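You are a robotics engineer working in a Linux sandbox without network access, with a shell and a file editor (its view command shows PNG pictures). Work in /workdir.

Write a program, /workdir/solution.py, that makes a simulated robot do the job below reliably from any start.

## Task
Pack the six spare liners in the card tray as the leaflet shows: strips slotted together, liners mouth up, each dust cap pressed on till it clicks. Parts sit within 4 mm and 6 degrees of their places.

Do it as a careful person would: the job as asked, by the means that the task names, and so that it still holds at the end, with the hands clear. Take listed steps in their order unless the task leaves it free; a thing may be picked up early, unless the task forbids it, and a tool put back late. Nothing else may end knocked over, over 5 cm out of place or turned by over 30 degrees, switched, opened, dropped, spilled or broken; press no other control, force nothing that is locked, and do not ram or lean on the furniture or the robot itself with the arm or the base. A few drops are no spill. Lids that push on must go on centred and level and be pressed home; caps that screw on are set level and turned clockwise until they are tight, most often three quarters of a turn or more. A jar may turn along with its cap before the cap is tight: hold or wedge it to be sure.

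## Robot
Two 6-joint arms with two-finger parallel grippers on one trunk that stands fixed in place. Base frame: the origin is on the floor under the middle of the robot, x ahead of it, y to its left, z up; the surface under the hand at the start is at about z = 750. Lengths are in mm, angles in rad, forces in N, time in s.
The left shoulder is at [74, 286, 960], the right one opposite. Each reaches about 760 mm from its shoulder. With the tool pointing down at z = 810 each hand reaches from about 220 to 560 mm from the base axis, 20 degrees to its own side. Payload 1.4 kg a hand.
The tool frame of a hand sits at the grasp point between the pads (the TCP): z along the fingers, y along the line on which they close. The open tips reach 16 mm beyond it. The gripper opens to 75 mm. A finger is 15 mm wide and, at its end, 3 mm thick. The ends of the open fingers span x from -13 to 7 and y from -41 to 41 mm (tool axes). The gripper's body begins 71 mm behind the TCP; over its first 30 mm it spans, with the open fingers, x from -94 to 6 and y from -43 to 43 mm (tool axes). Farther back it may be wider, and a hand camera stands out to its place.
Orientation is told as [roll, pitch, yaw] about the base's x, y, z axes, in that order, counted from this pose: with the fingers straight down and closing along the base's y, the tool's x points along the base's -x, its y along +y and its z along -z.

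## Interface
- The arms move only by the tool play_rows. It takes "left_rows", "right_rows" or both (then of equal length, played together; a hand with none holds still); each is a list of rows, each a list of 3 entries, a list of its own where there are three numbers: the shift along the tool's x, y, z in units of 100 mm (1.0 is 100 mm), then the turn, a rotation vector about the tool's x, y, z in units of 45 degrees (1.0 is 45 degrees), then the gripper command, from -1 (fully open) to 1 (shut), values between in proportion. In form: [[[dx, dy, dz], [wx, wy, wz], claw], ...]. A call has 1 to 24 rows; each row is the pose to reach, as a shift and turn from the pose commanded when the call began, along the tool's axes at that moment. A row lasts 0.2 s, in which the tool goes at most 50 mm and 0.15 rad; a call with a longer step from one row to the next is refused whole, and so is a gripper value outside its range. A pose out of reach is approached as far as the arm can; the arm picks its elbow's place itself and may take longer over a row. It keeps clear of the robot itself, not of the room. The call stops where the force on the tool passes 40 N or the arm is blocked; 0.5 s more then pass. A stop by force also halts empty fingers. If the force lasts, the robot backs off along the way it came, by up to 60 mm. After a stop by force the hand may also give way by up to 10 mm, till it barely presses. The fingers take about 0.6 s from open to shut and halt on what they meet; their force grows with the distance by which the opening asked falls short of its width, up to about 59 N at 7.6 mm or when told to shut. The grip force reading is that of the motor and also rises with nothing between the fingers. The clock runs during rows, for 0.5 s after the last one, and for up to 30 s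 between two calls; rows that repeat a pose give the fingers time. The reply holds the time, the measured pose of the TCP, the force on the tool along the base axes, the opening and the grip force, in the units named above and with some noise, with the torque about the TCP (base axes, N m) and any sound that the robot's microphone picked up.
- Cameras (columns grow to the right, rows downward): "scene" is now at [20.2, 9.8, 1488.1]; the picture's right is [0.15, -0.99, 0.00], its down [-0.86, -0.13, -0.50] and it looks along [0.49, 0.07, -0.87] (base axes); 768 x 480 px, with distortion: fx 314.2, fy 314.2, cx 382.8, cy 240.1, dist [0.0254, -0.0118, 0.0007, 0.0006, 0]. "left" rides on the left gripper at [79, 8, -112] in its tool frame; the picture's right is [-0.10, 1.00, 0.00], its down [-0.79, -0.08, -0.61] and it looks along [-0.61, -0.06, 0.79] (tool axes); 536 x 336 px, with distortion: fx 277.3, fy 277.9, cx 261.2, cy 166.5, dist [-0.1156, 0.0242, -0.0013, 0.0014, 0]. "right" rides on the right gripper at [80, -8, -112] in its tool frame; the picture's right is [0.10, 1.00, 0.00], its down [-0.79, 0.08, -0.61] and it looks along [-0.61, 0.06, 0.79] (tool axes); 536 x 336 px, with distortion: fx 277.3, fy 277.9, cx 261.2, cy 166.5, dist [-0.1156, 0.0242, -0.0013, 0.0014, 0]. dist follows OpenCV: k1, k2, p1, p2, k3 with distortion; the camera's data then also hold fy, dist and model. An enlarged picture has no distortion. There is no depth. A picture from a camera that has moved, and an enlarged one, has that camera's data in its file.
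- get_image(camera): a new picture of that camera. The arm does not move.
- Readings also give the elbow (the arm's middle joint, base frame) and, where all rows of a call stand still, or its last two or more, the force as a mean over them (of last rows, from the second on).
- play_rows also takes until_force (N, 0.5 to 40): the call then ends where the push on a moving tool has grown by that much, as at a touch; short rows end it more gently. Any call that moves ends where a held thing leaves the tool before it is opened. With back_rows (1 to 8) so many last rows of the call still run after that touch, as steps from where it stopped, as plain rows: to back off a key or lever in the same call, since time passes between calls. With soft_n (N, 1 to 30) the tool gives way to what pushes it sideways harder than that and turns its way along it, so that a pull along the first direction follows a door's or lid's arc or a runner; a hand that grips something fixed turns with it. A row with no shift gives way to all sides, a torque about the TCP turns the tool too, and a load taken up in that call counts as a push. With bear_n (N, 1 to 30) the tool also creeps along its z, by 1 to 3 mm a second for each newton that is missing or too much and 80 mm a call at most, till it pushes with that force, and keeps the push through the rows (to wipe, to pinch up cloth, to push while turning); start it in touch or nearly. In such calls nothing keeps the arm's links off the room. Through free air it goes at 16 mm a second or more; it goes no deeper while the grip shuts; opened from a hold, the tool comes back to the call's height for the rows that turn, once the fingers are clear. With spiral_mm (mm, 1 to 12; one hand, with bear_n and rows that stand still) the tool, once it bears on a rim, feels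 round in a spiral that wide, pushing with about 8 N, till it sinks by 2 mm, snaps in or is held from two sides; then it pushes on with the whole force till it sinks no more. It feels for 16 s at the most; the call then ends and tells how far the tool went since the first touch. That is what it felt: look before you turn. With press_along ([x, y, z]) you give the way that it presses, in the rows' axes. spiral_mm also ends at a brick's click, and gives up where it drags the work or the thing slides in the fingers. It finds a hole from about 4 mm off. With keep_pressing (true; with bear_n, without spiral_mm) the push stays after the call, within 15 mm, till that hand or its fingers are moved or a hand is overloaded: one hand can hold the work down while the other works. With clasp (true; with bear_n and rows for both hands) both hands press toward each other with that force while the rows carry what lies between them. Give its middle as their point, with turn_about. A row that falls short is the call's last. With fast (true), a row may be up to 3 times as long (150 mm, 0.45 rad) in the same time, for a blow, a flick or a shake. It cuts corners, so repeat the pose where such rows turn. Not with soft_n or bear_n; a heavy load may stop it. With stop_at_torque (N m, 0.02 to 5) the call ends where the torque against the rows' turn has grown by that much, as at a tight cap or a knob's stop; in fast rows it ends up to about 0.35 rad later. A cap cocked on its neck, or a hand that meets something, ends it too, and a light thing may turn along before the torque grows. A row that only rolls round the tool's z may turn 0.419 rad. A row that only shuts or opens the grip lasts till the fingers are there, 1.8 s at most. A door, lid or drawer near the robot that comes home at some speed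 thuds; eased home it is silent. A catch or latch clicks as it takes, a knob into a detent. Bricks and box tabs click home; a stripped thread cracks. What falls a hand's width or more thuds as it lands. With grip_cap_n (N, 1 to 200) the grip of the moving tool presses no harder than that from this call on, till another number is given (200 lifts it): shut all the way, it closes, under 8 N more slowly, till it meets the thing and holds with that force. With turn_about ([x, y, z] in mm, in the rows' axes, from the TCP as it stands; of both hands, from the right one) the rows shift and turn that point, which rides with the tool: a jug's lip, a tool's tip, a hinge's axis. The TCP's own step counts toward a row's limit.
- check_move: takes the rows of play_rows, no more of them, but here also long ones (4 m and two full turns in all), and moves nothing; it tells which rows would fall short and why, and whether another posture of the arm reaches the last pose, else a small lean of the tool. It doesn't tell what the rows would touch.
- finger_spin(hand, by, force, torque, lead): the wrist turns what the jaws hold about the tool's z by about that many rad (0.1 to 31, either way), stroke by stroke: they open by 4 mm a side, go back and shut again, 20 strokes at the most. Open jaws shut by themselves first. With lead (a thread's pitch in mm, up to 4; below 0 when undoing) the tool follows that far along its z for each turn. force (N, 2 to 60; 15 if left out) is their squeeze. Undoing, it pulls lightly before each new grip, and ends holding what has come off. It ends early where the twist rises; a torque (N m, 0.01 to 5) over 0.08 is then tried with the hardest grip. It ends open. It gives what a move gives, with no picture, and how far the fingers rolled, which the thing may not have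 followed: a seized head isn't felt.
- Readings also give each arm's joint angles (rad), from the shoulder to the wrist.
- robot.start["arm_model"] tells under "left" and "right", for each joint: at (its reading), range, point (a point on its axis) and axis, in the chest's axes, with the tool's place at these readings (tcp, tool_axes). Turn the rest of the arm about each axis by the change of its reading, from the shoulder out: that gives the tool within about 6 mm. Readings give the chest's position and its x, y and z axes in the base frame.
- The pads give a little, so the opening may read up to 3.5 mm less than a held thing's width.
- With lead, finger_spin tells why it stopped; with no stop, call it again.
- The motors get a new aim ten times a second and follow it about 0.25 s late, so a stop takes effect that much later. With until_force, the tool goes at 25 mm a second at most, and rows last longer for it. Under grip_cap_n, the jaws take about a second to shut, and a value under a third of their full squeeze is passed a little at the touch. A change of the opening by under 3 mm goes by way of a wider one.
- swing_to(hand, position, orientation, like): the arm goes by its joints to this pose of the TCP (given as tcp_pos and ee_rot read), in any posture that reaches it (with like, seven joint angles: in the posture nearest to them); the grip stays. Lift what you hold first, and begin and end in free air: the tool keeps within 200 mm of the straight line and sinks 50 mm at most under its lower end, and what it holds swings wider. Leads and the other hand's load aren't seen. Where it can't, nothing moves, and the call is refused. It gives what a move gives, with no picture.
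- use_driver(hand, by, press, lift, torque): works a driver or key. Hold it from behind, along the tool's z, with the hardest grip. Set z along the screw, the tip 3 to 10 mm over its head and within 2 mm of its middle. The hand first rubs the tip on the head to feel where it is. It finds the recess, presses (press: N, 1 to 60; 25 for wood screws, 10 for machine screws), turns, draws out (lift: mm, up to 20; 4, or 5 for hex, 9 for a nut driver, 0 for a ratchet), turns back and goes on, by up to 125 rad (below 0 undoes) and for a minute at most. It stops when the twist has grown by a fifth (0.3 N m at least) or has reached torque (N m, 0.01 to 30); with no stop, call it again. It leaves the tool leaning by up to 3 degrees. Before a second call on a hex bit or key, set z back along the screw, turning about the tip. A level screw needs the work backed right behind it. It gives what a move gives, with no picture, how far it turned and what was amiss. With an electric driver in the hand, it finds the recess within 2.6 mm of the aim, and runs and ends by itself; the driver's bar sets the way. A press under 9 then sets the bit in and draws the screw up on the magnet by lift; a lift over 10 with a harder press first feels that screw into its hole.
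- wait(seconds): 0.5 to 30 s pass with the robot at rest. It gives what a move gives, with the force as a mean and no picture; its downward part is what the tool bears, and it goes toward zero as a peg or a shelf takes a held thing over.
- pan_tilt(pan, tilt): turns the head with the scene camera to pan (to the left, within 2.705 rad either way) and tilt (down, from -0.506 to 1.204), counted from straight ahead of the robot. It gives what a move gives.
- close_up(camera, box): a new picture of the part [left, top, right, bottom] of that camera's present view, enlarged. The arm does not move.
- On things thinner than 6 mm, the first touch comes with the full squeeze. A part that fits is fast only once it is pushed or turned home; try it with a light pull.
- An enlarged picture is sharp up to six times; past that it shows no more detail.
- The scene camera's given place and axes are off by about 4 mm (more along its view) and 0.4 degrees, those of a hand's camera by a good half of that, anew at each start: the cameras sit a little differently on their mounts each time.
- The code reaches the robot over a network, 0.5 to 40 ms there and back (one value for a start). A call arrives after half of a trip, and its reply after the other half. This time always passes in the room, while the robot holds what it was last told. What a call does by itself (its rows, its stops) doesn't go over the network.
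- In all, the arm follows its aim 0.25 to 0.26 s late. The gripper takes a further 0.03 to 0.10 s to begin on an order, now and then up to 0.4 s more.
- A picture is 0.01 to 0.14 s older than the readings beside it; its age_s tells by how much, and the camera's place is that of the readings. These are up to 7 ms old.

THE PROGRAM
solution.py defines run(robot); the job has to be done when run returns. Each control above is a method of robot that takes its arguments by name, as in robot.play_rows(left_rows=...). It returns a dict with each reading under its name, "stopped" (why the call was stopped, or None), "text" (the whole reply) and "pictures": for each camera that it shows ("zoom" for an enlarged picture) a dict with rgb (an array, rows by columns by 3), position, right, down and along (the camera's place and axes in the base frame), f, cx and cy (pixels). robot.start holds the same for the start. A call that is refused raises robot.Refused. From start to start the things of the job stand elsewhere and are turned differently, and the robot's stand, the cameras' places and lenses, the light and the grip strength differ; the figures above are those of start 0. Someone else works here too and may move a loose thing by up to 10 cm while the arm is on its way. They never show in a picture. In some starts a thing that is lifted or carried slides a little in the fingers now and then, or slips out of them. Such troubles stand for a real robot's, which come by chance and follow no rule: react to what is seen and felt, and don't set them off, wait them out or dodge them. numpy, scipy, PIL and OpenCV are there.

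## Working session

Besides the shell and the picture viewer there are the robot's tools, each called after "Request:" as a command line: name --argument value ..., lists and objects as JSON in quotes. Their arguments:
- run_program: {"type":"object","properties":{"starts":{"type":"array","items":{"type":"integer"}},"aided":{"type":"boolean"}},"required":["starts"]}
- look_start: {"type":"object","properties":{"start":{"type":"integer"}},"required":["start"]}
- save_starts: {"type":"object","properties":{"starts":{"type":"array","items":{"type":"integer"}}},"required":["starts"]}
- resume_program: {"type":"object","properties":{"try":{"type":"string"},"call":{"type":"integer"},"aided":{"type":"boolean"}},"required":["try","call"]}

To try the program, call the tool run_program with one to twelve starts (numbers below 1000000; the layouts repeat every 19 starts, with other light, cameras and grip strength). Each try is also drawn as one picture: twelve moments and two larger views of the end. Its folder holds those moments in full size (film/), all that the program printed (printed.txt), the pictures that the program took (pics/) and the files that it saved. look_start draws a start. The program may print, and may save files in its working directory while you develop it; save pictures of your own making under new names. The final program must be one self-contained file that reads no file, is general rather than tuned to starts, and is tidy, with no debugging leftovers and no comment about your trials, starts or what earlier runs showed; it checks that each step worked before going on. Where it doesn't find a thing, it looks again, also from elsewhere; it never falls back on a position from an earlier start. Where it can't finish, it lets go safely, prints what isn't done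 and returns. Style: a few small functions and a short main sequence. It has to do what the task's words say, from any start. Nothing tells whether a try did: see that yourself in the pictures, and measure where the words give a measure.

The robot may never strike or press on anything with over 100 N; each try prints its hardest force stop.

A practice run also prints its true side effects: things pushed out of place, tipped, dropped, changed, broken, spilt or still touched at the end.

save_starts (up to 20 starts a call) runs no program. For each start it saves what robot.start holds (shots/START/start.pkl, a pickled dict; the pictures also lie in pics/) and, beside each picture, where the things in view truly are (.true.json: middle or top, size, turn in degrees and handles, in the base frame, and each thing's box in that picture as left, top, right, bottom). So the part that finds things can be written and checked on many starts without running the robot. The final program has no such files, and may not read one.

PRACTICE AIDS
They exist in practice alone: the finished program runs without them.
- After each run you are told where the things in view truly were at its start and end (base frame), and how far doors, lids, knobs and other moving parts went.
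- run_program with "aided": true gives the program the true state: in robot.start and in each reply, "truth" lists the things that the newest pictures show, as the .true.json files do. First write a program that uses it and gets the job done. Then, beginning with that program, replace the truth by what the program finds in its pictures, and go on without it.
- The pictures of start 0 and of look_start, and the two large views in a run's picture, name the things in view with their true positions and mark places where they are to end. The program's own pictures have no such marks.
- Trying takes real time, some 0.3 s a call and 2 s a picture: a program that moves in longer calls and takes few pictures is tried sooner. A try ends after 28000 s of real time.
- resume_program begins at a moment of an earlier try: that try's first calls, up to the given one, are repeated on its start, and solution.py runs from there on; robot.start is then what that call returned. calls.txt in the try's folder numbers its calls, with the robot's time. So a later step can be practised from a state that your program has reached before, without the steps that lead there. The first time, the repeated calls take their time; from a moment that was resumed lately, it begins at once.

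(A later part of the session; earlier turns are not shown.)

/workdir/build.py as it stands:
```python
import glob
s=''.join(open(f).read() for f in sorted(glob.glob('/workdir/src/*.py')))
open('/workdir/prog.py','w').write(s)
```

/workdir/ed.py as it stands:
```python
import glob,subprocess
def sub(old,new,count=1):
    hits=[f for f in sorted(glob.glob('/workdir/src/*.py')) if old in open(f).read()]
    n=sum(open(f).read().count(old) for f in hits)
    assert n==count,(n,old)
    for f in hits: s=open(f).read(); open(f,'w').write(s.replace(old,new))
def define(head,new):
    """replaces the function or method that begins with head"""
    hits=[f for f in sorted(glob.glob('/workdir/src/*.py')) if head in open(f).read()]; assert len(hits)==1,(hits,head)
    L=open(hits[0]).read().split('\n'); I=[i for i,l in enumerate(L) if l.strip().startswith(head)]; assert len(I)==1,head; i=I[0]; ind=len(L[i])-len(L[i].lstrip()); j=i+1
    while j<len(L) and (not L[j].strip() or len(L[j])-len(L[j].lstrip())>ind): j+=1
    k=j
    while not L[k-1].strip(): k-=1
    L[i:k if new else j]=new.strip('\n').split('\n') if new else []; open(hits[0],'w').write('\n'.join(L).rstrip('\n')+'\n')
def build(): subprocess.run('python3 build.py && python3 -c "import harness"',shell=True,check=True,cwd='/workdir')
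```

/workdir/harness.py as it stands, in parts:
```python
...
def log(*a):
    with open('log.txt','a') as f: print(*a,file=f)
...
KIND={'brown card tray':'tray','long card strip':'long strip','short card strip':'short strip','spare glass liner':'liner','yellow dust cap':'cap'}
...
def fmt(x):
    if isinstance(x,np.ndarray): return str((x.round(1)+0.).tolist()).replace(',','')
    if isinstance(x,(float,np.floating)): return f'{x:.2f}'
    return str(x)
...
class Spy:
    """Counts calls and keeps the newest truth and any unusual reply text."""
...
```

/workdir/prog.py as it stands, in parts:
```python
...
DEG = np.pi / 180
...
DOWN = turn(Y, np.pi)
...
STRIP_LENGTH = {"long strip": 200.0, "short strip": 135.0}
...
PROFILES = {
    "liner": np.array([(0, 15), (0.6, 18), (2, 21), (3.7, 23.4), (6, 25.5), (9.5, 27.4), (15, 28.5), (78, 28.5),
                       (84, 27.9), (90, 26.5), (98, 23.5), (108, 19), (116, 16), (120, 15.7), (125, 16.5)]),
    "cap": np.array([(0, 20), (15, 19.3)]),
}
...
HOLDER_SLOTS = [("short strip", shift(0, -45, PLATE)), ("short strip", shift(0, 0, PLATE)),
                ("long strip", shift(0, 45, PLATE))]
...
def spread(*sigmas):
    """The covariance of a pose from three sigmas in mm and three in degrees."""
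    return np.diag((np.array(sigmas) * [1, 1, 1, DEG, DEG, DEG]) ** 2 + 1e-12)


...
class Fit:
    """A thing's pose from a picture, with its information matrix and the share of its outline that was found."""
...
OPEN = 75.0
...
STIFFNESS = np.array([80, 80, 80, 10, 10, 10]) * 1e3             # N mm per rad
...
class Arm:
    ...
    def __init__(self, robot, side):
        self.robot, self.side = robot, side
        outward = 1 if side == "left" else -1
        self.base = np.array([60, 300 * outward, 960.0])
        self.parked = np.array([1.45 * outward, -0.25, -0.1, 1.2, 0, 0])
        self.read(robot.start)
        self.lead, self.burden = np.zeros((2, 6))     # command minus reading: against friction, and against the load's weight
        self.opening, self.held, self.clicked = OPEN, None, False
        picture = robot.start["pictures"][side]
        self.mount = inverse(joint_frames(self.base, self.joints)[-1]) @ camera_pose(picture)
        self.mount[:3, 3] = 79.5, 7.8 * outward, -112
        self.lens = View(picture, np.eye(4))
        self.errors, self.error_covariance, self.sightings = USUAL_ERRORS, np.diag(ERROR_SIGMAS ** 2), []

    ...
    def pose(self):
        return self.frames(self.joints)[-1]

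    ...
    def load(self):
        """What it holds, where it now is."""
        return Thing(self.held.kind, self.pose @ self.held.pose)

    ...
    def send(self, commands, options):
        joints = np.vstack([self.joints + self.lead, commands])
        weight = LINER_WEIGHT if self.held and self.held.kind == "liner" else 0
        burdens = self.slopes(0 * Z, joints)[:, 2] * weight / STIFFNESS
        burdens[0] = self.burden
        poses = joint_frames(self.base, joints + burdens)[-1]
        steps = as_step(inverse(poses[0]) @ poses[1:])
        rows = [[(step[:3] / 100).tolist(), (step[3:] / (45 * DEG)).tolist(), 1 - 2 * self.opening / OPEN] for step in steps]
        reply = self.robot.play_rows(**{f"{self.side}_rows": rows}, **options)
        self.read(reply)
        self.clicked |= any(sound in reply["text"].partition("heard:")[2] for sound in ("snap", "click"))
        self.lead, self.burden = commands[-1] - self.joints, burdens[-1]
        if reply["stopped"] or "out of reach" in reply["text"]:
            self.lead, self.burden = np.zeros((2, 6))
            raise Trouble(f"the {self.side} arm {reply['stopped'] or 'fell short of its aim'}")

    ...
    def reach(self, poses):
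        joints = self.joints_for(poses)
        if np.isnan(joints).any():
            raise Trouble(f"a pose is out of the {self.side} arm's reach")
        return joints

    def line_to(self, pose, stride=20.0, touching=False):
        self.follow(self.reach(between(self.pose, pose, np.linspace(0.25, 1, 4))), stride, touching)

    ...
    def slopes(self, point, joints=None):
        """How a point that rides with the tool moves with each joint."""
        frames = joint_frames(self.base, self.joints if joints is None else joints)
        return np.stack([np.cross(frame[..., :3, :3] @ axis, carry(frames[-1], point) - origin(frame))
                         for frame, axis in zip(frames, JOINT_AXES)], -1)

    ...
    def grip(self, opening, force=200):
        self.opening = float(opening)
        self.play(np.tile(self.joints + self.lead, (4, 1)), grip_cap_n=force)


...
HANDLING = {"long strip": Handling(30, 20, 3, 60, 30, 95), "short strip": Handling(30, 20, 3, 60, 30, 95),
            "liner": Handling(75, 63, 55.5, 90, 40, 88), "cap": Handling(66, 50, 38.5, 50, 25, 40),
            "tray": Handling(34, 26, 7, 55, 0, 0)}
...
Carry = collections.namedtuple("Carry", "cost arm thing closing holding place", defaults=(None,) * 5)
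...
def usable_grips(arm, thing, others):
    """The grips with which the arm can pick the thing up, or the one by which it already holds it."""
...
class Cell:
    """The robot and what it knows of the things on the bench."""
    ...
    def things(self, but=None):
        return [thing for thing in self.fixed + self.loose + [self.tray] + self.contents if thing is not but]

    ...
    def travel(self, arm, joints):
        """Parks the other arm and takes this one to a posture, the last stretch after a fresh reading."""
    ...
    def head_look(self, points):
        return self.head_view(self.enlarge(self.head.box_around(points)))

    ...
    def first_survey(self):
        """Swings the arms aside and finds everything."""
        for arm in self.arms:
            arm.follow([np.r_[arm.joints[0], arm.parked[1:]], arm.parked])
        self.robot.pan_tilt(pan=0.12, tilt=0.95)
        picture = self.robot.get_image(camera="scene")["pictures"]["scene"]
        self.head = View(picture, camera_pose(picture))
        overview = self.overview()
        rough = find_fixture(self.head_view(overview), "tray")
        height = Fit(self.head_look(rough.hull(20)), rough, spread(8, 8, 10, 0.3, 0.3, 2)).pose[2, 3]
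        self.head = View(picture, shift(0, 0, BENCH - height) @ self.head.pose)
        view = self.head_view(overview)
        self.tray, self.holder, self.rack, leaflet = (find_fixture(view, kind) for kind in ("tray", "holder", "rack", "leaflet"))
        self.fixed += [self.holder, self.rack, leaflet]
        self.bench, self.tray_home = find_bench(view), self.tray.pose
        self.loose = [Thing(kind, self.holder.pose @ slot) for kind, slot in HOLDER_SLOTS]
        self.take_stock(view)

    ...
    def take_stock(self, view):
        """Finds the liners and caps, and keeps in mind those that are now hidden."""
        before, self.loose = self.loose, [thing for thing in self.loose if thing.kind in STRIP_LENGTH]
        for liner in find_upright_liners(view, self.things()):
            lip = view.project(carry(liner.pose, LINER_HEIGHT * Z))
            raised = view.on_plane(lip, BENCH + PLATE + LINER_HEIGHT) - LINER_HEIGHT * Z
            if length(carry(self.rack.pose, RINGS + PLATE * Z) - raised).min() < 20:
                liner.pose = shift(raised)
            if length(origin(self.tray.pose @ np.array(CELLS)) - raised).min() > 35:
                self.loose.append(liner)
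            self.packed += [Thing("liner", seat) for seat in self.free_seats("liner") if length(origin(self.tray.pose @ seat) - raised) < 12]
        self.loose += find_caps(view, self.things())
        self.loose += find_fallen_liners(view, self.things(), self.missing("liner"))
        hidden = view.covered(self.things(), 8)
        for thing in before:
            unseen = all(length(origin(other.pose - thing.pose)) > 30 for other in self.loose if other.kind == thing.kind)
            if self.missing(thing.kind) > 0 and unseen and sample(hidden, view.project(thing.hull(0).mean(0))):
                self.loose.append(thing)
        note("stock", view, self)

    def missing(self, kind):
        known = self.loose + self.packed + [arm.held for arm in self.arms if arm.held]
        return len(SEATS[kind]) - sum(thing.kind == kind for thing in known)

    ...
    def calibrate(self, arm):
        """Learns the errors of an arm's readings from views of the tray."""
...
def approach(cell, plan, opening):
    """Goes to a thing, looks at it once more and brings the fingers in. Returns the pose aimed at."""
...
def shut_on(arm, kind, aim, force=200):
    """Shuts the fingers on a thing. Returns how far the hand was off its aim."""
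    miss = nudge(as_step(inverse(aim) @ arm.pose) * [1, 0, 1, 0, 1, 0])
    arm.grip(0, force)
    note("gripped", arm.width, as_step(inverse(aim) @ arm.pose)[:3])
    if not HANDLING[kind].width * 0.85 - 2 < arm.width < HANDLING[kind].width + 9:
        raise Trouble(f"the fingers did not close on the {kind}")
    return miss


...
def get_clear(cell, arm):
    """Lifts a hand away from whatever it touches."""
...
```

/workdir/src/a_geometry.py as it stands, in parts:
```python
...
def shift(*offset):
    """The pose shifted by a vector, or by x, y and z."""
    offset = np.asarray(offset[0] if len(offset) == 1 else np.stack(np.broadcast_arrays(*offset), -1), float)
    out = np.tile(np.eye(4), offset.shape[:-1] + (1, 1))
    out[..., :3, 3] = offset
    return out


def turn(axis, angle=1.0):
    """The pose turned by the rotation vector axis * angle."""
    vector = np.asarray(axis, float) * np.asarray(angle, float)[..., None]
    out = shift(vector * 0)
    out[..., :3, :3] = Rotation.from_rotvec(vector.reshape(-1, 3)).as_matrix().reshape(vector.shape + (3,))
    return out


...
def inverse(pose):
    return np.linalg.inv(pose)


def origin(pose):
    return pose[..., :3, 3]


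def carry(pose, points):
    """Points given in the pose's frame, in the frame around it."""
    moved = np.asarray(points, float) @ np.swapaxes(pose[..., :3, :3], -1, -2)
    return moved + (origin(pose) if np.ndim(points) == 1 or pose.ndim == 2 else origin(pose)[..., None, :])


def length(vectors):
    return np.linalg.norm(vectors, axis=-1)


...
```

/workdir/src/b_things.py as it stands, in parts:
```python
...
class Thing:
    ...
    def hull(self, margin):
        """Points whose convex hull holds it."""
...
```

Request:
run_program --starts '[4,23,42,61]' --aided true

```text
start 4: the program ran to its end; ended at 157 s after 85 calls; force stops 1, the hardest at 40 N; side effects: none; picture: runs/034_start4/film.png
truly, at the start (base frame, mm): brown card tray middle [511.0, 54.0, 777.0], turned 7.0 degrees; long card strip middle [660.0, -120.0, 789.0], turned -90.0 degrees; short card strip middle [570.0, -120.0, 789.0], turned -90.0 degrees; short card strip middle [615.0, -120.0, 789.0], turned -90.0 degrees; spare glass liner middle [399.0, 220.0, 812.0], turned -1.0 degrees; spare glass liner middle [394.0, 302.0, 812.0], turned -82.0 degrees; spare glass liner middle [534.0, 358.0, 818.0], turned -90.0 degrees; spare glass liner middle [717.0, 403.0, 812.0], turned -147.0 degrees; spare glass liner middle [654.0, 239.0, 812.0], turned -110.0 degrees; spare glass liner middle [431.0, 389.0, 812.0], turned -74.0 degrees; yellow dust cap middle [703.0, 87.0, 758.0], turned 85.0 degrees; yellow dust cap middle [451.0, -90.0, 758.0], turned -95.0 degrees; yellow dust cap middle [469.0, -309.0, 758.0], turned 165.0 degrees; yellow dust cap middle [522.0, 186.0, 758.0], turned 142.0 degrees; yellow dust cap middle [425.0, -155.0, 758.0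], turned -155.0 degrees; yellow dust cap middle [546.0, -247.0, 758.0], turned 80.0 degrees
truly, at the end (base frame, mm): brown card tray middle [511.0, 54.0, 777.0], turned 7.0 degrees; long card strip middle [660.0, -122.0, 789.0], turned -90.0 degrees; short card strip middle [569.0, -120.0, 789.0], turned -90.0 degrees; short card strip middle [615.0, -119.0, 789.0], turned -90.0 degrees; spare glass liner middle [399.0, 220.0, 812.0], turned -1.0 degrees; spare glass liner middle [394.0, 302.0, 812.0], turned -82.0 degrees; spare glass liner middle [534.0, 358.0, 818.0], turned -90.0 degrees; spare glass liner middle [717.0, 403.0, 812.0], turned -147.0 degrees; spare glass liner middle [654.0, 239.0, 812.0], turned -110.0 degrees; spare glass liner middle [431.0, 389.0, 812.0], turned -74.0 degrees; yellow dust cap middle [703.0, 87.0, 758.0], turned 85.0 degrees; yellow dust cap middle [451.0, -90.0, 758.0], turned -95.0 degrees; yellow dust cap middle [469.0, -309.0, 758.0], turned 165.0 degrees; yellow dust cap middle [522.0, 186.0, 758.0], turned 142.0 degrees; yellow dust cap middle [425.0, -155.0, 758.0], turned -155.0 degrees; yellow dust cap middle [546.0, -247.0, 758.0], turned 80.0 degrees

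start 23: the program ran to its end; ended at 153 s after 88 calls; force stops 0; side effects: none; picture: runs/034_start23/film.png
truly, at the start (base frame, mm): brown card tray middle [511.0, 54.0, 777.0], turned 7.0 degrees; long card strip middle [660.0, -120.0, 789.0], turned -90.0 degrees; short card strip middle [570.0, -120.0, 789.0], turned -90.0 degrees; short card strip middle [615.0, -120.0, 789.0], turned -90.0 degrees; spare glass liner middle [399.0, 220.0, 812.0], turned -1.0 degrees; spare glass liner middle [394.0, 302.0, 812.0], turned -82.0 degrees; spare glass liner middle [534.0, 358.0, 818.0], turned -90.0 degrees; spare glass liner middle [654.0, 239.0, 812.0], turned -110.0 degrees; spare glass liner middle [431.0, 389.0, 812.0], turned -74.0 degrees; yellow dust cap middle [703.0, 87.0, 758.0], turned 85.0 degrees; yellow dust cap middle [451.0, -90.0, 758.0], turned -95.0 degrees; yellow dust cap middle [469.0, -309.0, 758.0], turned 165.0 degrees; yellow dust cap middle [522.0, 186.0, 758.0], turned 142.0 degrees; yellow dust cap middle [425.0, -155.0, 758.0], turned -155.0 degrees; yellow dust cap middle [546.0, -247.0, 758.0], turned 80.0 degrees; small red jug middle [431.0, -789.0, 842.0], turned -70.0 degrees
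truly, at the end (base frame, mm): brown card tray middle [511.0, 54.0, 777.0], turned 7.0 degrees; long card strip middle [660.0, -122.0, 789.0], turned -90.0 degrees; short card strip middle [570.0, -120.0, 789.0], turned -90.0 degrees; short card strip middle [615.0, -118.0, 789.0], turned -90.0 degrees; spare glass liner middle [399.0, 220.0, 812.0], turned -1.0 degrees; spare glass liner middle [394.0, 302.0, 812.0], turned -82.0 degrees; spare glass liner middle [534.0, 358.0, 818.0], turned -90.0 degrees; spare glass liner middle [717.0, 403.0, 812.0], turned -147.0 degrees; spare glass liner middle [654.0, 239.0, 812.0], turned -110.0 degrees; spare glass liner middle [431.0, 389.0, 812.0], turned -74.0 degrees; yellow dust cap middle [703.0, 87.0, 758.0], turned 85.0 degrees; yellow dust cap middle [451.0, -90.0, 758.0], turned -95.0 degrees; yellow dust cap middle [469.0, -309.0, 758.0], turned 165.0 degrees; yellow dust cap middle [522.0, 186.0, 758.0], turned 142.0 degrees; yellow dust cap middle [425.0, -155.0, 758.0], turned -155.0 degrees; yellow dust cap middle [546.0, -247.0, 758.0], turned 80.0 degrees

start 42: the program ran to its end; ended at 98 s after 46 calls; force stops 0; side effects: lt long is still touched; picture: runs/034_start42/film.png
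truly, at the start (base frame, mm): brown card tray middle [511.0, 54.0, 777.0], turned 7.0 degrees; long card strip middle [660.0, -120.0, 789.0], turned -90.0 degrees; short card strip middle [570.0, -120.0, 789.0], turned -90.0 degrees; short card strip middle [615.0, -120.0, 789.0], turned -90.0 degrees; spare glass liner middle [399.0, 220.0, 812.0], turned -1.0 degrees; spare glass liner middle [394.0, 302.0, 812.0], turned -82.0 degrees; spare glass liner middle [534.0, 358.0, 818.0], turned -90.0 degrees; spare glass liner middle [717.0, 403.0, 812.0], turned -147.0 degrees; spare glass liner middle [654.0, 239.0, 812.0], turned -110.0 degrees; spare glass liner middle [431.0, 389.0, 812.0], turned -74.0 degrees; yellow dust cap middle [703.0, 87.0, 758.0], turned 85.0 degrees; yellow dust cap middle [451.0, -90.0, 758.0], turned -95.0 degrees; yellow dust cap middle [469.0, -309.0, 758.0], turned 165.0 degrees; yellow dust cap middle [522.0, 186.0, 758.0], turned 142.0 degrees; yellow dust cap middle [425.0, -155.0, 758.0], turned -155.0 degrees; yellow dust cap middle [546.0, -247.0, 758.0], turned 80.0 degrees
truly, at the end (base frame, mm): brown card tray middle [511.0, 54.0, 777.0], turned 7.0 degrees; long card strip middle [661.0, -120.0, 789.0], turned -90.0 degrees; short card strip middle [570.0, -120.0, 789.0], turned -90.0 degrees; short card strip middle [615.0, -120.0, 789.0], turned -90.0 degrees; spare glass liner middle [399.0, 220.0, 812.0], turned -1.0 degrees; spare glass liner middle [394.0, 302.0, 812.0], turned -82.0 degrees; spare glass liner middle [534.0, 358.0, 818.0], turned -90.0 degrees; spare glass liner middle [717.0, 403.0, 812.0], turned -147.0 degrees; spare glass liner middle [654.0, 239.0, 812.0], turned -110.0 degrees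; spare glass liner middle [431.0, 389.0, 812.0], turned -74.0 degrees; yellow dust cap middle [703.0, 87.0, 758.0], turned 85.0 degrees; yellow dust cap middle [451.0, -90.0, 758.0], turned -95.0 degrees; yellow dust cap middle [469.0, -309.0, 758.0], turned 165.0 degrees; yellow dust cap middle [522.0, 186.0, 758.0], turned 142.0 degrees; yellow dust cap middle [425.0, -155.0, 758.0], turned -155.0 degrees; yellow dust cap middle [546.0, -247.0, 758.0], turned 80.0 degrees

start 61: the program ran to its end; ended at 159 s after 86 calls; force stops 2, the hardest at 40 N; side effects: none; picture: runs/034_start61/film.png
truly, at the start (base frame, mm): brown card tray middle [511.0, 54.0, 777.0], turned 7.0 degrees; long card strip middle [660.0, -120.0, 789.0], turned -90.0 degrees; short card strip middle [570.0, -120.0, 789.0], turned -90.0 degrees; short card strip middle [615.0, -120.0, 789.0], turned -90.0 degrees; spare glass liner middle [399.0, 220.0, 812.0], turned -1.0 degrees; spare glass liner middle [394.0, 302.0, 812.0], turned -82.0 degrees; spare glass liner middle [534.0, 358.0, 818.0], turned -90.0 degrees; spare glass liner middle [717.0, 403.0, 812.0], turned -147.0 degrees; spare glass liner middle [654.0, 239.0, 812.0], turned -110.0 degrees; spare glass liner middle [430.0, 389.0, 812.0], turned -74.0 degrees; yellow dust cap middle [703.0, 87.0, 758.0], turned 85.0 degrees; yellow dust cap middle [451.0, -90.0, 758.0], turned -95.0 degrees; yellow dust cap middle [469.0, -309.0, 758.0], turned 165.0 degrees; yellow dust cap middle [522.0, 186.0, 758.0], turned 142.0 degrees; yellow dust cap middle [425.0, -155.0, 758.0], turned -155.0 degrees; yellow dust cap middle [546.0, -247.0, 758.0], turned 80.0 degrees
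truly, at the end (base frame, mm): brown card tray middle [511.0, 54.0, 777.0], turned 7.0 degrees; long card strip middle [660.0, -120.0, 789.0], turned -90.0 degrees; short card strip middle [569.0, -120.0, 789.0], turned -90.0 degrees; short card strip middle [616.0, -120.0, 789.0], turned -90.0 degrees; spare glass liner middle [399.0, 220.0, 812.0], turned -1.0 degrees; spare glass liner middle [394.0, 302.0, 812.0], turned -82.0 degrees; spare glass liner middle [534.0, 358.0, 818.0], turned -90.0 degrees; spare glass liner middle [717.0, 403.0, 812.0], turned -147.0 degrees; spare glass liner middle [654.0, 239.0, 812.0], turned -110.0 degrees; spare glass liner middle [430.0, 389.0, 812.0], turned -74.0 degrees; yellow dust cap middle [703.0, 87.0, 758.0], turned 85.0 degrees; yellow dust cap middle [451.0, -90.0, 758.0], turned -95.0 degrees; yellow dust cap middle [469.0, -309.0, 758.0], turned 165.0 degrees; yellow dust cap middle [522.0, 186.0, 758.0], turned 142.0 degrees; yellow dust cap middle [425.0, -155.0, 758.0], turned -155.0 degrees; yellow dust cap middle [546.0, -247.0, 758.0], turned 80.0 degrees
```

```bash
cd /workdir && for s in 4 23 42 61; do grep -E '^(VARIANT|PICK|T |   !|gripped|.*Trouble|.*_see)' runs/034_start$s/log.txt | ./lg 150 | head -30; done
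```

```text
VARIANT 3 0
PICK long strip [667.9 -116.5 756.3] slant -24.00 pitch -40.00 [0 -0.9 68.7] q [1.7 12.1 -8.6 7.1 6.8 -14]
  [009_see] [4 -0.4 -1.2 0.1 -0.1 0] 0.88 124 err[7.2 -0.6 -0.8] tilt 1/0
T at hand [1 0.1 1.6] w 30 strip [660, -120, 789] 0 -90
gripped 5.50 [-3.7 6 -1.1]
T shut hand [-6.8 2.2 0.5] w 5.5 strip [658, -120, 789] 4 -90
T 3 hand [-6 -0.2 0.6] w 5.9 strip [659, -119, 789] 4 -90
T 10 hand [-6.2 0.1 1.8] w 5.9 strip [659, -119, 789] 4 -90
T 17 hand [-6.5 -0.1 2.2] w 5.9 strip [658, -120, 789] 4 -90
T 26 hand [-6 -1.3 9.2] w 5.2 strip [658, -120, 793] 4 -90
T 40 hand [-8.7 -5.5 17.5] w 4.1 strip [657, -123, 799] 9 -89
T full hand [-10.7 -5.1 17.1] w 2.2 strip [656, -123, 799] 10 -89
T est [668.2 -126.6 805.6]
   ! 59 stopped in row 7 (right hand): the arm was blocked; the commanded pose is now the measured one
T TROUBLE the right arm stopped in row 7 (right hand): the arm was blocked; the commanded pose is now the measured one
PICK short strip [622.9 -116.5 756] slant -16.00 pitch -30.00 [30 0.4 69.1] q [1.8 10.8 -7.1 8.5 5.3 -14.1]
  [010_see] [9.6 -2.8 -0.8 1.1 -0.1 0] 0.74 115 err[5.3 -6.1 -0.9] tilt 1/3
T at hand [-1.5 0.9 -0.4] w 29.6 strip [614, -120, 789] 3 -90
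gripped 6.30 [0.3 3.2 2.2]
T shut hand [-2.4 0.8 -2.9] w 6.3 strip [614, -120, 789] 2 -90
T 3 hand [-3.3 -0.9 -2.5] w 5.9 strip [614, -120, 789] 4 -90
T 10 hand [-3.6 0.2 -1.5] w 5.9 strip [613, -120, 789] 4 -90
T 17 hand [-3.6 -1.1 0.9] w 5.5 strip [613, -120, 790] 4 -90
T 26 hand [-5.1 0.6 8] w 4.1 strip [613, -120, 792] 5 -90
T 40 hand [-5.3 2.8 18.4] w 4.1 strip [612, -118, 798] 9 -91
T full hand [-7.7 2.9 18.7] w 2.2 strip [611, -118, 798] 11 -91
T est [620.2 -124 807.6]
   ! 83 stopped in row 7 (right hand): the force on the tool passed its limit at 40 N (the readings are from after the stop); the commanded pose is no
T TROUBLE the right arm stopped in row 7 (right hand): the force on the tool passed its limit at 40 N (the readings are from after the stop); the comm
VARIANT 8 0
PICK long strip [656 -119 755.8] slant -24.00 pitch -40.00 [0 -0.9 68.7] q [1.7 11.8 -8.3 7 6.8 -14]
  [009_see] [5.1 0.4 -1.8 0.1 -0.2 0] 0.88 118 err[-3.4 -3.9 -2] tilt 0/0
T at hand [0.1 0.4 0.4] w 29.6 strip [660, -120, 789] 0 -90
gripped 7.20 [0.1 2.2 2.6]
T shut hand [-1.2 1.5 -2.8] w 7.2 strip [661, -120, 789] 1 -90
T 3 hand [-1.9 0.7 -2.4] w 7 strip [661, -120, 789] 0 -90
T 10 hand [-5.6 -0.8 0.6] w 5.1 strip [658, -120, 791] 5 -90
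T 17 hand [-6.2 -1 2] w 5.1 strip [658, -120, 792] 6 -90
T 26 hand [-7.1 -1.8 7] w 4.8 strip [657, -122, 796] 7 -90
T 40 hand [-7.5 -5.9 11.2] w 4.6 strip [656, -123, 800] 9 -89
T full hand [-10.4 -5.4 11.7] w 2.7 strip [655, -123, 800] 12 -89
T est [657.6 -130.7 799.7]
   ! 59 stopped in row 7 (right hand): the arm was blocked; the commanded pose is now the measured one
T TROUBLE the right arm stopped in row 7 (right hand): the arm was blocked; the commanded pose is now the measured one
PICK short strip [611 -119 756] slant -16.00 pitch -30.00 [30 0.4 69.1] q [1.8 10.6 -6.8 8.4 5.3 -14]
  [010_see] [9.7 -1.3 -1 1.1 -0.1 0] 0.79 124 err[-4.8 -8.5 -1] tilt 1/3
T at hand [-1.5 -0.4 -4.5] w 30.2 strip [614, -120, 789] 3 -90
gripped 4.60 [1 3.3 0.4]
T shut hand [-2.9 -0.7 -1.7] w 4.6 strip [613, -120, 789] 4 -90
T 3 hand [-3 -0.3 -1.6] w 4.6 strip [613, -120, 789] 4 -90
T 10 hand [-3 -0.5 -0.7] w 4.6 strip [613, -120, 789] 4 -90
T 17 hand [-2.8 -1.7 -0.3] w 4.6 strip [613, -120, 790] 5 -90
T 26 hand [-3.5 0.1 3.9] w 4.4 strip [613, -120, 792] 5 -90
T 40 hand [-4.8 5.7 17.8] w 3.8 strip [612, -116, 800] 12 -91
T full hand [-7 5.8 18.6] w 2.3 strip [611, -116, 800] 13 -91
T est [609.5 -122 811.3]
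   ! 86 stopped in row 7 (right hand): the arm was blocked; the commanded pose is now the measured one
T TROUBLE the right arm stopped in row 7 (right hand): the arm was blocked; the commanded pose is now the measured one
VARIANT 3 8
PICK long strip [665.6 -115 756.1] slant -24.00 pitch -40.00 [0 -0.9 68.7] q [1.7 12 -8.3 6.8 6.8 -14]
  [009_see] [2.9 -0.2 -0.6 0.1 0 -0.2] 0.88 129 err[5.3 2.2 -0.5] tilt 0/0
T at hand [1 0.6 -1.1] w 30.5 strip [660, -120, 789] 0 -90
gripped 12.40 [1.1 0.5 2.7]
    raise Trouble(f"the fingers did not close on the {kind}")
prog.Trouble: the fingers did not close on the long strip
VARIANT 6 5
PICK long strip [653.9 -118 755.9] slant -24.00 pitch -40.00 [0 -0.9 68.7] q [1.7 11.8 -8.1 6.7 6.7 -14]
  [009_see] [5.5 2 -2.8 0 -0.3 0.9] 0.73 100 err[-4 -3.2 -2.9] tilt 0/0
T at hand [0.7 0.4 -0.7] w 30.2 strip [660, -120, 789] 0 -90
gripped 6.50 [-3.2 6.8 -1.4]
T shut hand [-7.5 1.4 0.1] w 6.5 strip [658, -119, 789] 6 -90
T 3 hand [-7.1 1.4 0.3] w 6.5 strip [658, -119, 789] 6 -90
T 10 hand [-7.2 1 2.4] w 6.5 strip [658, -119, 790] 6 -90
T 17 hand [-7.8 0.3 7.5] w 6.5 strip [657, -119, 795] 7 -90
T 26 hand [-8.2 -0.8 8.3] w 6.1 strip [656, -120, 796] 8 -90
T 40 hand [-9.6 -6.7 17.3] w 5.8 strip [655, -123, 803] 12 -89
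T full hand [-14.2 -6.3 16.8] w 2.9 strip [653, -123, 803] 15 -89
T est [651 -130.4 804.7]
   ! 58 stopped in row 7 (right hand): the force on the tool passed its limit at 40 N (the readings are from after the stop); the commanded pose is no
T TROUBLE the right arm stopped in row 7 (right hand): the force on the tool passed its limit at 40 N (the readings are from after the stop); the comm
PICK short strip [608.9 -118.1 756] slant -16.00 pitch -30.00 [30 0.4 69.1] q [1.8 10.6 -6.7 8.2 5.2 -14]
  [010_see] [-2.6 -3.6 0.2 0 0 -0.1] 0.71 110 err[-8.5 4.5 0.2] tilt 0/3
T at hand [-0.5 -0.2 0.7] w 30.6 strip [614, -120, 789] 3 -90
gripped 4.70 [-1.8 1.2 -2.5]
T shut hand [-2 0.3 2.6] w 4.7 strip [614, -120, 789] 4 -90
T 3 hand [-1.8 0.5 2.8] w 4.3 strip [614, -120, 789] 4 -90
T 10 hand [-2.1 0.6 3.3] w 4.3 strip [614, -120, 789] 4 -90
T 17 hand [-1.7 -0.1 4.4] w 4.3 strip [613, -120, 789] 4 -90
T 26 hand [-2.1 1.1 6.5] w 4.3 strip [613, -120, 790] 4 -90
T 40 hand [-2.1 0.4 10.9] w 4 strip [613, -119, 793] 6 -90
T full hand [-3.7 0.6 11.7] w 2.5 strip [612, -119, 794] 8 -90
T est [610.1 -114.9 800.5]
   ! 83 stopped in row 7 (right hand): the force on the tool passed its limit at 40 N (the readings are from after the stop); the commanded pose is no
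T TROUBLE the right arm stopped in row 7 (right hand): the force on the tool passed its limit at 40 N (the readings are from after the stop); the comm
```

```bash
cd /workdir && cat > t.py <<'E'
from ed import *
sub('''        burdens = self.slopes(0 * Z, joints)[:, 2] * weight / STIFFNESS
''','''        burdens = (self.push + weight * Z) @ self.slopes(0 * Z, joints) / STIFFNESS
''')
sub('''        self.opening, self.held, self.clicked = OPEN, None, False
''','''        self.push = np.zeros(3)                       # a force that the tool is to exert as it moves
        self.opening, self.held, self.clicked = OPEN, None, False
''')
sub('''< arm.width < HANDLING[kind].width + 9:''','''< arm.width < HANDLING[kind].width + 14:''')
sub('''        self.loose = [Thing(kind, self.holder.pose @ slot) for kind, slot in HOLDER_SLOTS]
''','')
sub('''        """Finds the liners and caps, and keeps in mind those that are now hidden."""
        before, self.loose = self.loose, [thing for thing in self.loose if thing.kind in STRIP_LENGTH]
''','''        """Finds the loose parts, and keeps in mind those that are now hidden."""
        before, self.loose = self.loose, []
        for strip in [Thing(kind, self.holder.pose @ slot) for kind, slot in HOLDER_SLOTS]:
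            if self.missing(strip.kind) > 0 and Fit(view, strip, spread(8, 1, 1, 3, 0.2, 0.5), self.things()).support > 0.62:
                self.loose.append(strip)
''')
sub('''        for thing in before:
''','''        for thing in [thing for thing in before if thing.kind in PROFILES]:
''')
build()
E
python3 t.py; cat > solution.py <<'E'
import sys; sys.path.insert(0,'/workdir')
from harness import *
def run(robot):
    robot=Spy(robot); n=int(os.getcwd().split('start')[1])//19
    try:
        cell=Cell(robot); cell.first_survey(); arm=cell.arms[1]; cell.calibrate(arm)
        force,extra_depth,push=[(3,8,2),(3,8,3.5),(5,6,3.5),(2,12,2.5)][n%4]
        log('VARIANT',force,extra_depth,push)
        for strip in sorted([t for t in cell.loose if 'strip' in t.kind],key=lambda t:-t.pose[0,3]):
            g=usable_grips(arm,strip,cell.things(but=strip)); dz=shift(0,3,-extra_depth)
            plan=Carry(0,arm,strip,dz@g.closing[0],shift(0,0,-extra_depth)@g.holding[0])
            log('PICK',strip.kind,'slant',fmt(np.arcsin(g.closing[0][2,1])/DEG),'pitch',fmt(np.arcsin(g.holding[0][2,0])/DEG))
            aim=approach(cell,plan,30)
            def tell(tag):
                cell.head_look(strip.hull(60))
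                t=min([t for t in G['truth'] if KIND.get(t['name'])==strip.kind],key=lambda t:length(t['centre']-origin(strip.pose)))
                log('T',tag,fmt(origin(arm.pose-aim)),'w',arm.width,t['centre'],t['tilt'],t['yaw'])
            miss=shut_on(arm,strip.kind,aim,force); tell('shut')
            arm.held=Thing(strip.kind,inverse(plan.holding@miss)); cell.loose.remove(strip)
            try:
                arm.push=push*X+Z
                for h in (10,35,35):
                    arm.line_to(shift(0,0,h)@aim,4,touching=True); tell(h)
                arm.push=0*Z
                if origin(arm.pose-aim)[2]>27:
                    arm.grip(0); tell('full'); log('T est',fmt(carry(arm.load.pose,33*Z)))
                    cell.travel(arm,arm.reach(shift(0,0,100)@shift(origin(cell.tray.pose))@turn(Z,.7)@turn(Y,-.7)@DOWN))
            except Trouble as e: log('T TROUBLE',e)
            arm.held=None; arm.grip(30); get_clear(cell,arm)
    except Exception: log(traceback.format_exc())
E
```

```text
(no output)
```

Request:
run_program --starts '[4,23,42,61]' --aided true

```text
start 4: the program ran to its end; ended at 173 s after 90 calls; force stops 0; side effects: none; picture: runs/035_start4/film.png
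truly, at the start (base frame, mm): brown card tray middle [511.0, 54.0, 777.0], turned 7.0 degrees; long card strip middle [660.0, -120.0, 789.0], turned -90.0 degrees; short card strip middle [570.0, -120.0, 789.0], turned -90.0 degrees; short card strip middle [615.0, -120.0, 789.0], turned -90.0 degrees; spare glass liner middle [399.0, 220.0, 812.0], turned -1.0 degrees; spare glass liner middle [394.0, 302.0, 812.0], turned -82.0 degrees; spare glass liner middle [534.0, 358.0, 818.0], turned -90.0 degrees; spare glass liner middle [717.0, 403.0, 812.0], turned -147.0 degrees; spare glass liner middle [654.0, 239.0, 812.0], turned -110.0 degrees; spare glass liner middle [431.0, 389.0, 812.0], turned -74.0 degrees; yellow dust cap middle [703.0, 87.0, 758.0], turned 85.0 degrees; yellow dust cap middle [451.0, -90.0, 758.0], turned -95.0 degrees; yellow dust cap middle [469.0, -309.0, 758.0], turned 165.0 degrees; yellow dust cap middle [522.0, 186.0, 758.0], turned 142.0 degrees; yellow dust cap middle [425.0, -155.0, 758.0], turned -155.0 degrees; yellow dust cap middle [546.0, -247.0, 758.0], turned 80.0 degrees
truly, at the end (base frame, mm): brown card tray middle [511.0, 54.0, 777.0], turned 7.0 degrees; long card strip middle [720.0, -121.0, 755.0], turned -104.0 degrees; short card strip middle [540.0, 82.0, 787.0], turned -140.0 degrees; short card strip middle [615.0, -121.0, 789.0], turned -90.0 degrees; spare glass liner middle [399.0, 220.0, 812.0], turned -1.0 degrees; spare glass liner middle [394.0, 302.0, 812.0], turned -82.0 degrees; spare glass liner middle [534.0, 358.0, 818.0], turned -90.0 degrees; spare glass liner middle [717.0, 403.0, 812.0], turned -147.0 degrees; spare glass liner middle [654.0, 239.0, 812.0], turned -110.0 degrees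; spare glass liner middle [431.0, 389.0, 812.0], turned -74.0 degrees; yellow dust cap middle [703.0, 87.0, 758.0], turned 85.0 degrees; yellow dust cap middle [451.0, -90.0, 758.0], turned -95.0 degrees; yellow dust cap middle [469.0, -309.0, 758.0], turned 165.0 degrees; yellow dust cap middle [522.0, 186.0, 758.0], turned 142.0 degrees; yellow dust cap middle [425.0, -155.0, 758.0], turned -155.0 degrees; yellow dust cap middle [546.0, -247.0, 758.0], turned 80.0 degrees

start 23: the program ran to its end; ended at 167 s after 90 calls; force stops 0; side effects: none; picture: runs/035_start23/film.png
truly, at the start (base frame, mm): brown card tray middle [511.0, 54.0, 777.0], turned 7.0 degrees; long card strip middle [660.0, -120.0, 789.0], turned -90.0 degrees; short card strip middle [570.0, -120.0, 789.0], turned -90.0 degrees; short card strip middle [615.0, -120.0, 789.0], turned -90.0 degrees; spare glass liner middle [399.0, 220.0, 812.0], turned -1.0 degrees; spare glass liner middle [394.0, 302.0, 812.0], turned -82.0 degrees; spare glass liner middle [534.0, 358.0, 818.0], turned -90.0 degrees; spare glass liner middle [654.0, 239.0, 812.0], turned -110.0 degrees; spare glass liner middle [431.0, 389.0, 812.0], turned -74.0 degrees; yellow dust cap middle [703.0, 87.0, 758.0], turned 85.0 degrees; yellow dust cap middle [451.0, -90.0, 758.0], turned -95.0 degrees; yellow dust cap middle [469.0, -309.0, 758.0], turned 165.0 degrees; yellow dust cap middle [522.0, 186.0, 758.0], turned 142.0 degrees; yellow dust cap middle [425.0, -155.0, 758.0], turned -155.0 degrees; yellow dust cap middle [546.0, -247.0, 758.0], turned 80.0 degrees; small red jug middle [431.0, -789.0, 842.0], turned -70.0 degrees
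truly, at the end (base frame, mm): brown card tray middle [511.0, 54.0, 777.0], turned 7.0 degrees; long card strip middle [724.0, -103.0, 755.0], turned -96.0 degrees; short card strip middle [538.0, 77.0, 787.0], turned -141.0 degrees; short card strip middle [615.0, -120.0, 789.0], turned -90.0 degrees; spare glass liner middle [399.0, 220.0, 812.0], turned -1.0 degrees; spare glass liner middle [394.0, 302.0, 812.0], turned -82.0 degrees; spare glass liner middle [534.0, 358.0, 818.0], turned -90.0 degrees; spare glass liner middle [717.0, 403.0, 812.0], turned -147.0 degrees; spare glass liner middle [654.0, 239.0, 812.0], turned -110.0 degrees; spare glass liner middle [431.0, 389.0, 812.0], turned -74.0 degrees; yellow dust cap middle [703.0, 87.0, 758.0], turned 85.0 degrees; yellow dust cap middle [451.0, -90.0, 758.0], turned -95.0 degrees; yellow dust cap middle [469.0, -309.0, 758.0], turned 165.0 degrees; yellow dust cap middle [522.0, 186.0, 758.0], turned 142.0 degrees; yellow dust cap middle [425.0, -155.0, 758.0], turned -155.0 degrees; yellow dust cap middle [546.0, -247.0, 758.0], turned 80.0 degrees

start 42: the program ran to its end; ended at 165 s after 93 calls; force stops 0; side effects: none; picture: runs/035_start42/film.png
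truly, at the start (base frame, mm): brown card tray middle [511.0, 54.0, 777.0], turned 7.0 degrees; long card strip middle [660.0, -120.0, 789.0], turned -90.0 degrees; short card strip middle [570.0, -120.0, 789.0], turned -90.0 degrees; short card strip middle [615.0, -120.0, 789.0], turned -90.0 degrees; spare glass liner middle [399.0, 220.0, 812.0], turned -1.0 degrees; spare glass liner middle [394.0, 302.0, 812.0], turned -82.0 degrees; spare glass liner middle [534.0, 358.0, 818.0], turned -90.0 degrees; spare glass liner middle [717.0, 403.0, 812.0], turned -147.0 degrees; spare glass liner middle [654.0, 239.0, 812.0], turned -110.0 degrees; spare glass liner middle [431.0, 389.0, 812.0], turned -74.0 degrees; yellow dust cap middle [703.0, 87.0, 758.0], turned 85.0 degrees; yellow dust cap middle [451.0, -90.0, 758.0], turned -95.0 degrees; yellow dust cap middle [469.0, -309.0, 758.0], turned 165.0 degrees; yellow dust cap middle [522.0, 186.0, 758.0], turned 142.0 degrees; yellow dust cap middle [425.0, -155.0, 758.0], turned -155.0 degrees; yellow dust cap middle [546.0, -247.0, 758.0], turned 80.0 degrees
truly, at the end (base frame, mm): brown card tray middle [511.0, 54.0, 777.0], turned 7.0 degrees; long card strip middle [713.0, -117.0, 755.0], turned -88.0 degrees; short card strip middle [539.0, 78.0, 787.0], turned -141.0 degrees; short card strip middle [617.0, -120.0, 789.0], turned -90.0 degrees; spare glass liner middle [399.0, 220.0, 812.0], turned -1.0 degrees; spare glass liner middle [394.0, 302.0, 812.0], turned -82.0 degrees; spare glass liner middle [534.0, 358.0, 818.0], turned -90.0 degrees; spare glass liner middle [717.0, 403.0, 812.0], turned -147.0 degrees; spare glass liner middle [654.0, 239.0, 812.0], turned -110.0 degrees;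 spare glass liner middle [431.0, 389.0, 812.0], turned -74.0 degrees; yellow dust cap middle [451.0, -90.0, 758.0], turned -95.0 degrees; yellow dust cap middle [469.0, -309.0, 758.0], turned 165.0 degrees; yellow dust cap middle [522.0, 186.0, 758.0], turned 142.0 degrees; yellow dust cap middle [425.0, -155.0, 758.0], turned -155.0 degrees; yellow dust cap middle [546.0, -247.0, 758.0], turned 80.0 degrees; leaflet middle [885.0, 213.0, 883.0], turned -93.0 degrees

start 61: the program ran to its end; ended at 171 s after 89 calls; force stops 0; side effects: none; picture: runs/035_start61/film.png
truly, at the start (base frame, mm): brown card tray middle [511.0, 54.0, 777.0], turned 7.0 degrees; long card strip middle [660.0, -120.0, 789.0], turned -90.0 degrees; short card strip middle [570.0, -120.0, 789.0], turned -90.0 degrees; short card strip middle [615.0, -120.0, 789.0], turned -90.0 degrees; spare glass liner middle [399.0, 220.0, 812.0], turned -1.0 degrees; spare glass liner middle [394.0, 302.0, 812.0], turned -82.0 degrees; spare glass liner middle [534.0, 358.0, 818.0], turned -90.0 degrees; spare glass liner middle [717.0, 403.0, 812.0], turned -147.0 degrees; spare glass liner middle [654.0, 239.0, 812.0], turned -110.0 degrees; spare glass liner middle [430.0, 389.0, 812.0], turned -74.0 degrees; yellow dust cap middle [703.0, 87.0, 758.0], turned 85.0 degrees; yellow dust cap middle [451.0, -90.0, 758.0], turned -95.0 degrees; yellow dust cap middle [469.0, -309.0, 758.0], turned 165.0 degrees; yellow dust cap middle [522.0, 186.0, 758.0], turned 142.0 degrees; yellow dust cap middle [425.0, -155.0, 758.0], turned -155.0 degrees; yellow dust cap middle [546.0, -247.0, 758.0], turned 80.0 degrees
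truly, at the end (base frame, mm): brown card tray middle [511.0, 54.0, 777.0], turned 7.0 degrees; long card strip middle [715.0, -117.0, 769.0], turned -133.0 degrees; short card strip middle [542.0, 81.0, 787.0], turned -140.0 degrees; short card strip middle [615.0, -122.0, 789.0], turned -90.0 degrees; spare glass liner middle [399.0, 220.0, 812.0], turned -1.0 degrees; spare glass liner middle [394.0, 302.0, 812.0], turned -82.0 degrees; spare glass liner middle [534.0, 358.0, 818.0], turned -90.0 degrees; spare glass liner middle [717.0, 403.0, 812.0], turned -147.0 degrees; spare glass liner middle [654.0, 239.0, 812.0], turned -110.0 degrees; spare glass liner middle [430.0, 389.0, 812.0], turned -74.0 degrees; yellow dust cap middle [703.0, 87.0, 758.0], turned 85.0 degrees; yellow dust cap middle [451.0, -90.0, 758.0], turned -95.0 degrees; yellow dust cap middle [469.0, -309.0, 758.0], turned 165.0 degrees; yellow dust cap middle [522.0, 186.0, 758.0], turned 142.0 degrees; yellow dust cap middle [425.0, -155.0, 758.0], turned -155.0 degrees; yellow dust cap middle [546.0, -247.0, 758.0], turned 80.0 degrees
```

```bash
cd /workdir && for s in 4 23 42 61; do grep -E '^(VARIANT|PICK|T |   ! [0-9]* s|.*Trouble|.*Error)' runs/035_start$s/log.txt | ./lg 100 | head -30; done
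```

```text
VARIANT 3 8 2
PICK long strip slant -24.00 pitch -40.00
T shut [-3.1 0.6 -3.7] w 12.6 [661, -120, 789] 1 -90
T 10 [-2.1 -1.9 -2.2] w 12.2 [661, -120, 789] 0 -90
   ! 48 stopped in row 13 (right hand): the held thing left the tool; the commanded pose is now the 
T TROUBLE the right arm stopped in row 13 (right hand): the held thing left the tool; the commanded 
PICK short strip slant -16.00 pitch -30.00
T shut [-7.2 0.2 -3.1] w 6.3 [614, -120, 789] 3 -90
T 10 [-7.1 -1.4 -2] w 5.9 [613, -120, 789] 4 -90
T 35 [-7.3 0.1 17.2] w 5.5 [613, -119, 802] 8 -90
T 35 [-11 -0.5 16.9] w 3.3 [611, -119, 802] 11 -90
PICK short strip slant -4.00 pitch -35.00
T shut [-5.6 0.9 -2.5] w 2.2 [568, -120, 789] 4 -90
T 10 [-3.9 -1.2 -0.1] w 2.2 [568, -120, 790] 4 -90
T 35 [8.8 0 37.7] w 2.2 [615, -121, 789] 0 -90
T 35 [13.2 1.6 41.6] w 2.2 [615, -121, 789] 0 -90
T full [-0.4 0.7 36.8] w 2.2 [615, -121, 789] 0 -90
T est [579.8 -119.3 827.4]
VARIANT 3 8 3.5
PICK long strip slant -24.00 pitch -40.00
T shut [-1.2 0.1 -3.4] w 12 [661, -120, 789] 2 -90
T 10 [0.4 -2.4 2.9] w 11.6 [661, -120, 793] 2 -90
   ! 48 stopped in row 12 (right hand): the held thing left the tool; the commanded pose is now the 
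T TROUBLE the right arm stopped in row 12 (right hand): the held thing left the tool; the commanded 
PICK short strip slant -16.00 pitch -30.00
T shut [-7 0.1 -1.7] w 5.3 [613, -120, 789] 4 -90
T 10 [-6.9 0.4 -0.8] w 5.3 [613, -120, 789] 4 -90
T 35 [-6 0.9 12.4] w 4.9 [613, -118, 797] 8 -90
T 35 [-6.6 1.6 14.6] w 4.8 [613, -118, 798] 10 -90
PICK short strip slant -4.00 pitch -30.00
T shut [-5.3 0.8 -3] w 2.3 [569, -120, 789] 2 -90
T 10 [-2.7 -1.8 -0.5] w 2.3 [570, -120, 791] 2 -90
T 35 [15.8 2.4 38] w 2.3 [614, -120, 789] 3 -90
T 35 [22.2 3.1 42.2] w 2.3 [615, -120, 789] 0 -90
T full [2.9 1.4 38.6] w 2.3 [615, -120, 789] 0 -90
T est [575.5 -118.9 826.6]
VARIANT 5 6 3.5
PICK long strip slant -24.00 pitch -40.00
T shut [-1 -0.3 -2.3] w 11.6 [661, -120, 789] 3 -90
T 10 [2 -2.2 3.9] w 11.6 [662, -120, 794] 4 -90
   ! 50 stopped in row 10 (right hand): the held thing left the tool; the commanded pose is now the 
T TROUBLE the right arm stopped in row 10 (right hand): the held thing left the tool; the commanded 
PICK short strip slant -16.00 pitch -30.00
T shut [-4 0.3 -3.3] w 7.6 [616, -120, 789] 0 -90
T 10 [-6.9 -1.9 -2.5] w 5.4 [613, -120, 789] 4 -90
T 35 [-6.6 1.2 8.2] w 4.9 [613, -119, 795] 7 -90
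T 35 [-7.2 1.9 10.5] w 4.9 [613, -118, 797] 9 -90
PICK short strip slant -4.00 pitch -30.00
T shut [-5.4 -0.9 -4.7] w 2.4 [569, -120, 789] 2 -90
T 10 [-2.2 -1.9 8.9] w 2.4 [570, -119, 802] 2 -90
T 35 [27.1 4.6 50.6] w 2.4 [614, -120, 789] 3 -90
T 35 [28.1 2.3 59.3] w 2.4 [617, -120, 789] 4 -90
T full [5.6 0 52.8] w 2.4 [617, -120, 789] 4 -90
T est [585.8 -114.4 846.7]
VARIANT 2 12 2.5
PICK long strip slant -24.00 pitch -40.00
T shut [-1.8 0.3 0.5] w 12.6 [661, -120, 789] 3 -90
T 10 [0.7 -1.8 5.9] w 12.6 [662, -120, 793] 4 -90
   ! 47 stopped in row 11 (right hand): the held thing left the tool; the commanded pose is now the 
T TROUBLE the right arm stopped in row 11 (right hand): the held thing left the tool; the commanded 
PICK short strip slant -16.00 pitch -30.00
T shut [-5.3 0.7 -1.1] w 7.6 [615, -120, 789] 1 -90
T 10 [-5.1 -2 4.5] w 7.2 [614, -120, 794] 3 -90
T 35 [-7.7 1.2 13.9] w 4.7 [612, -119, 798] 9 -90
T 35 [-8.1 0.8 14.4] w 4.7 [612, -119, 799] 9 -90
PICK short strip slant -4.00 pitch -30.00
T shut [-5.5 0.7 -3.3] w 2.2 [569, -120, 789] 2 -90
T 10 [-3.3 -1.6 2.3] w 2.2 [569, -120, 793] 2 -90
T 35 [10.4 1.8 40.6] w 2.2 [615, -122, 789] 0 -90
T 35 [19.1 2.8 43.6] w 2.2 [615, -122, 789] 0 -90
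T full [1.9 0.3 37.9] w 2.2 [615, -122, 789] 0 -90
T est [571.7 -118.8 826.9]
```

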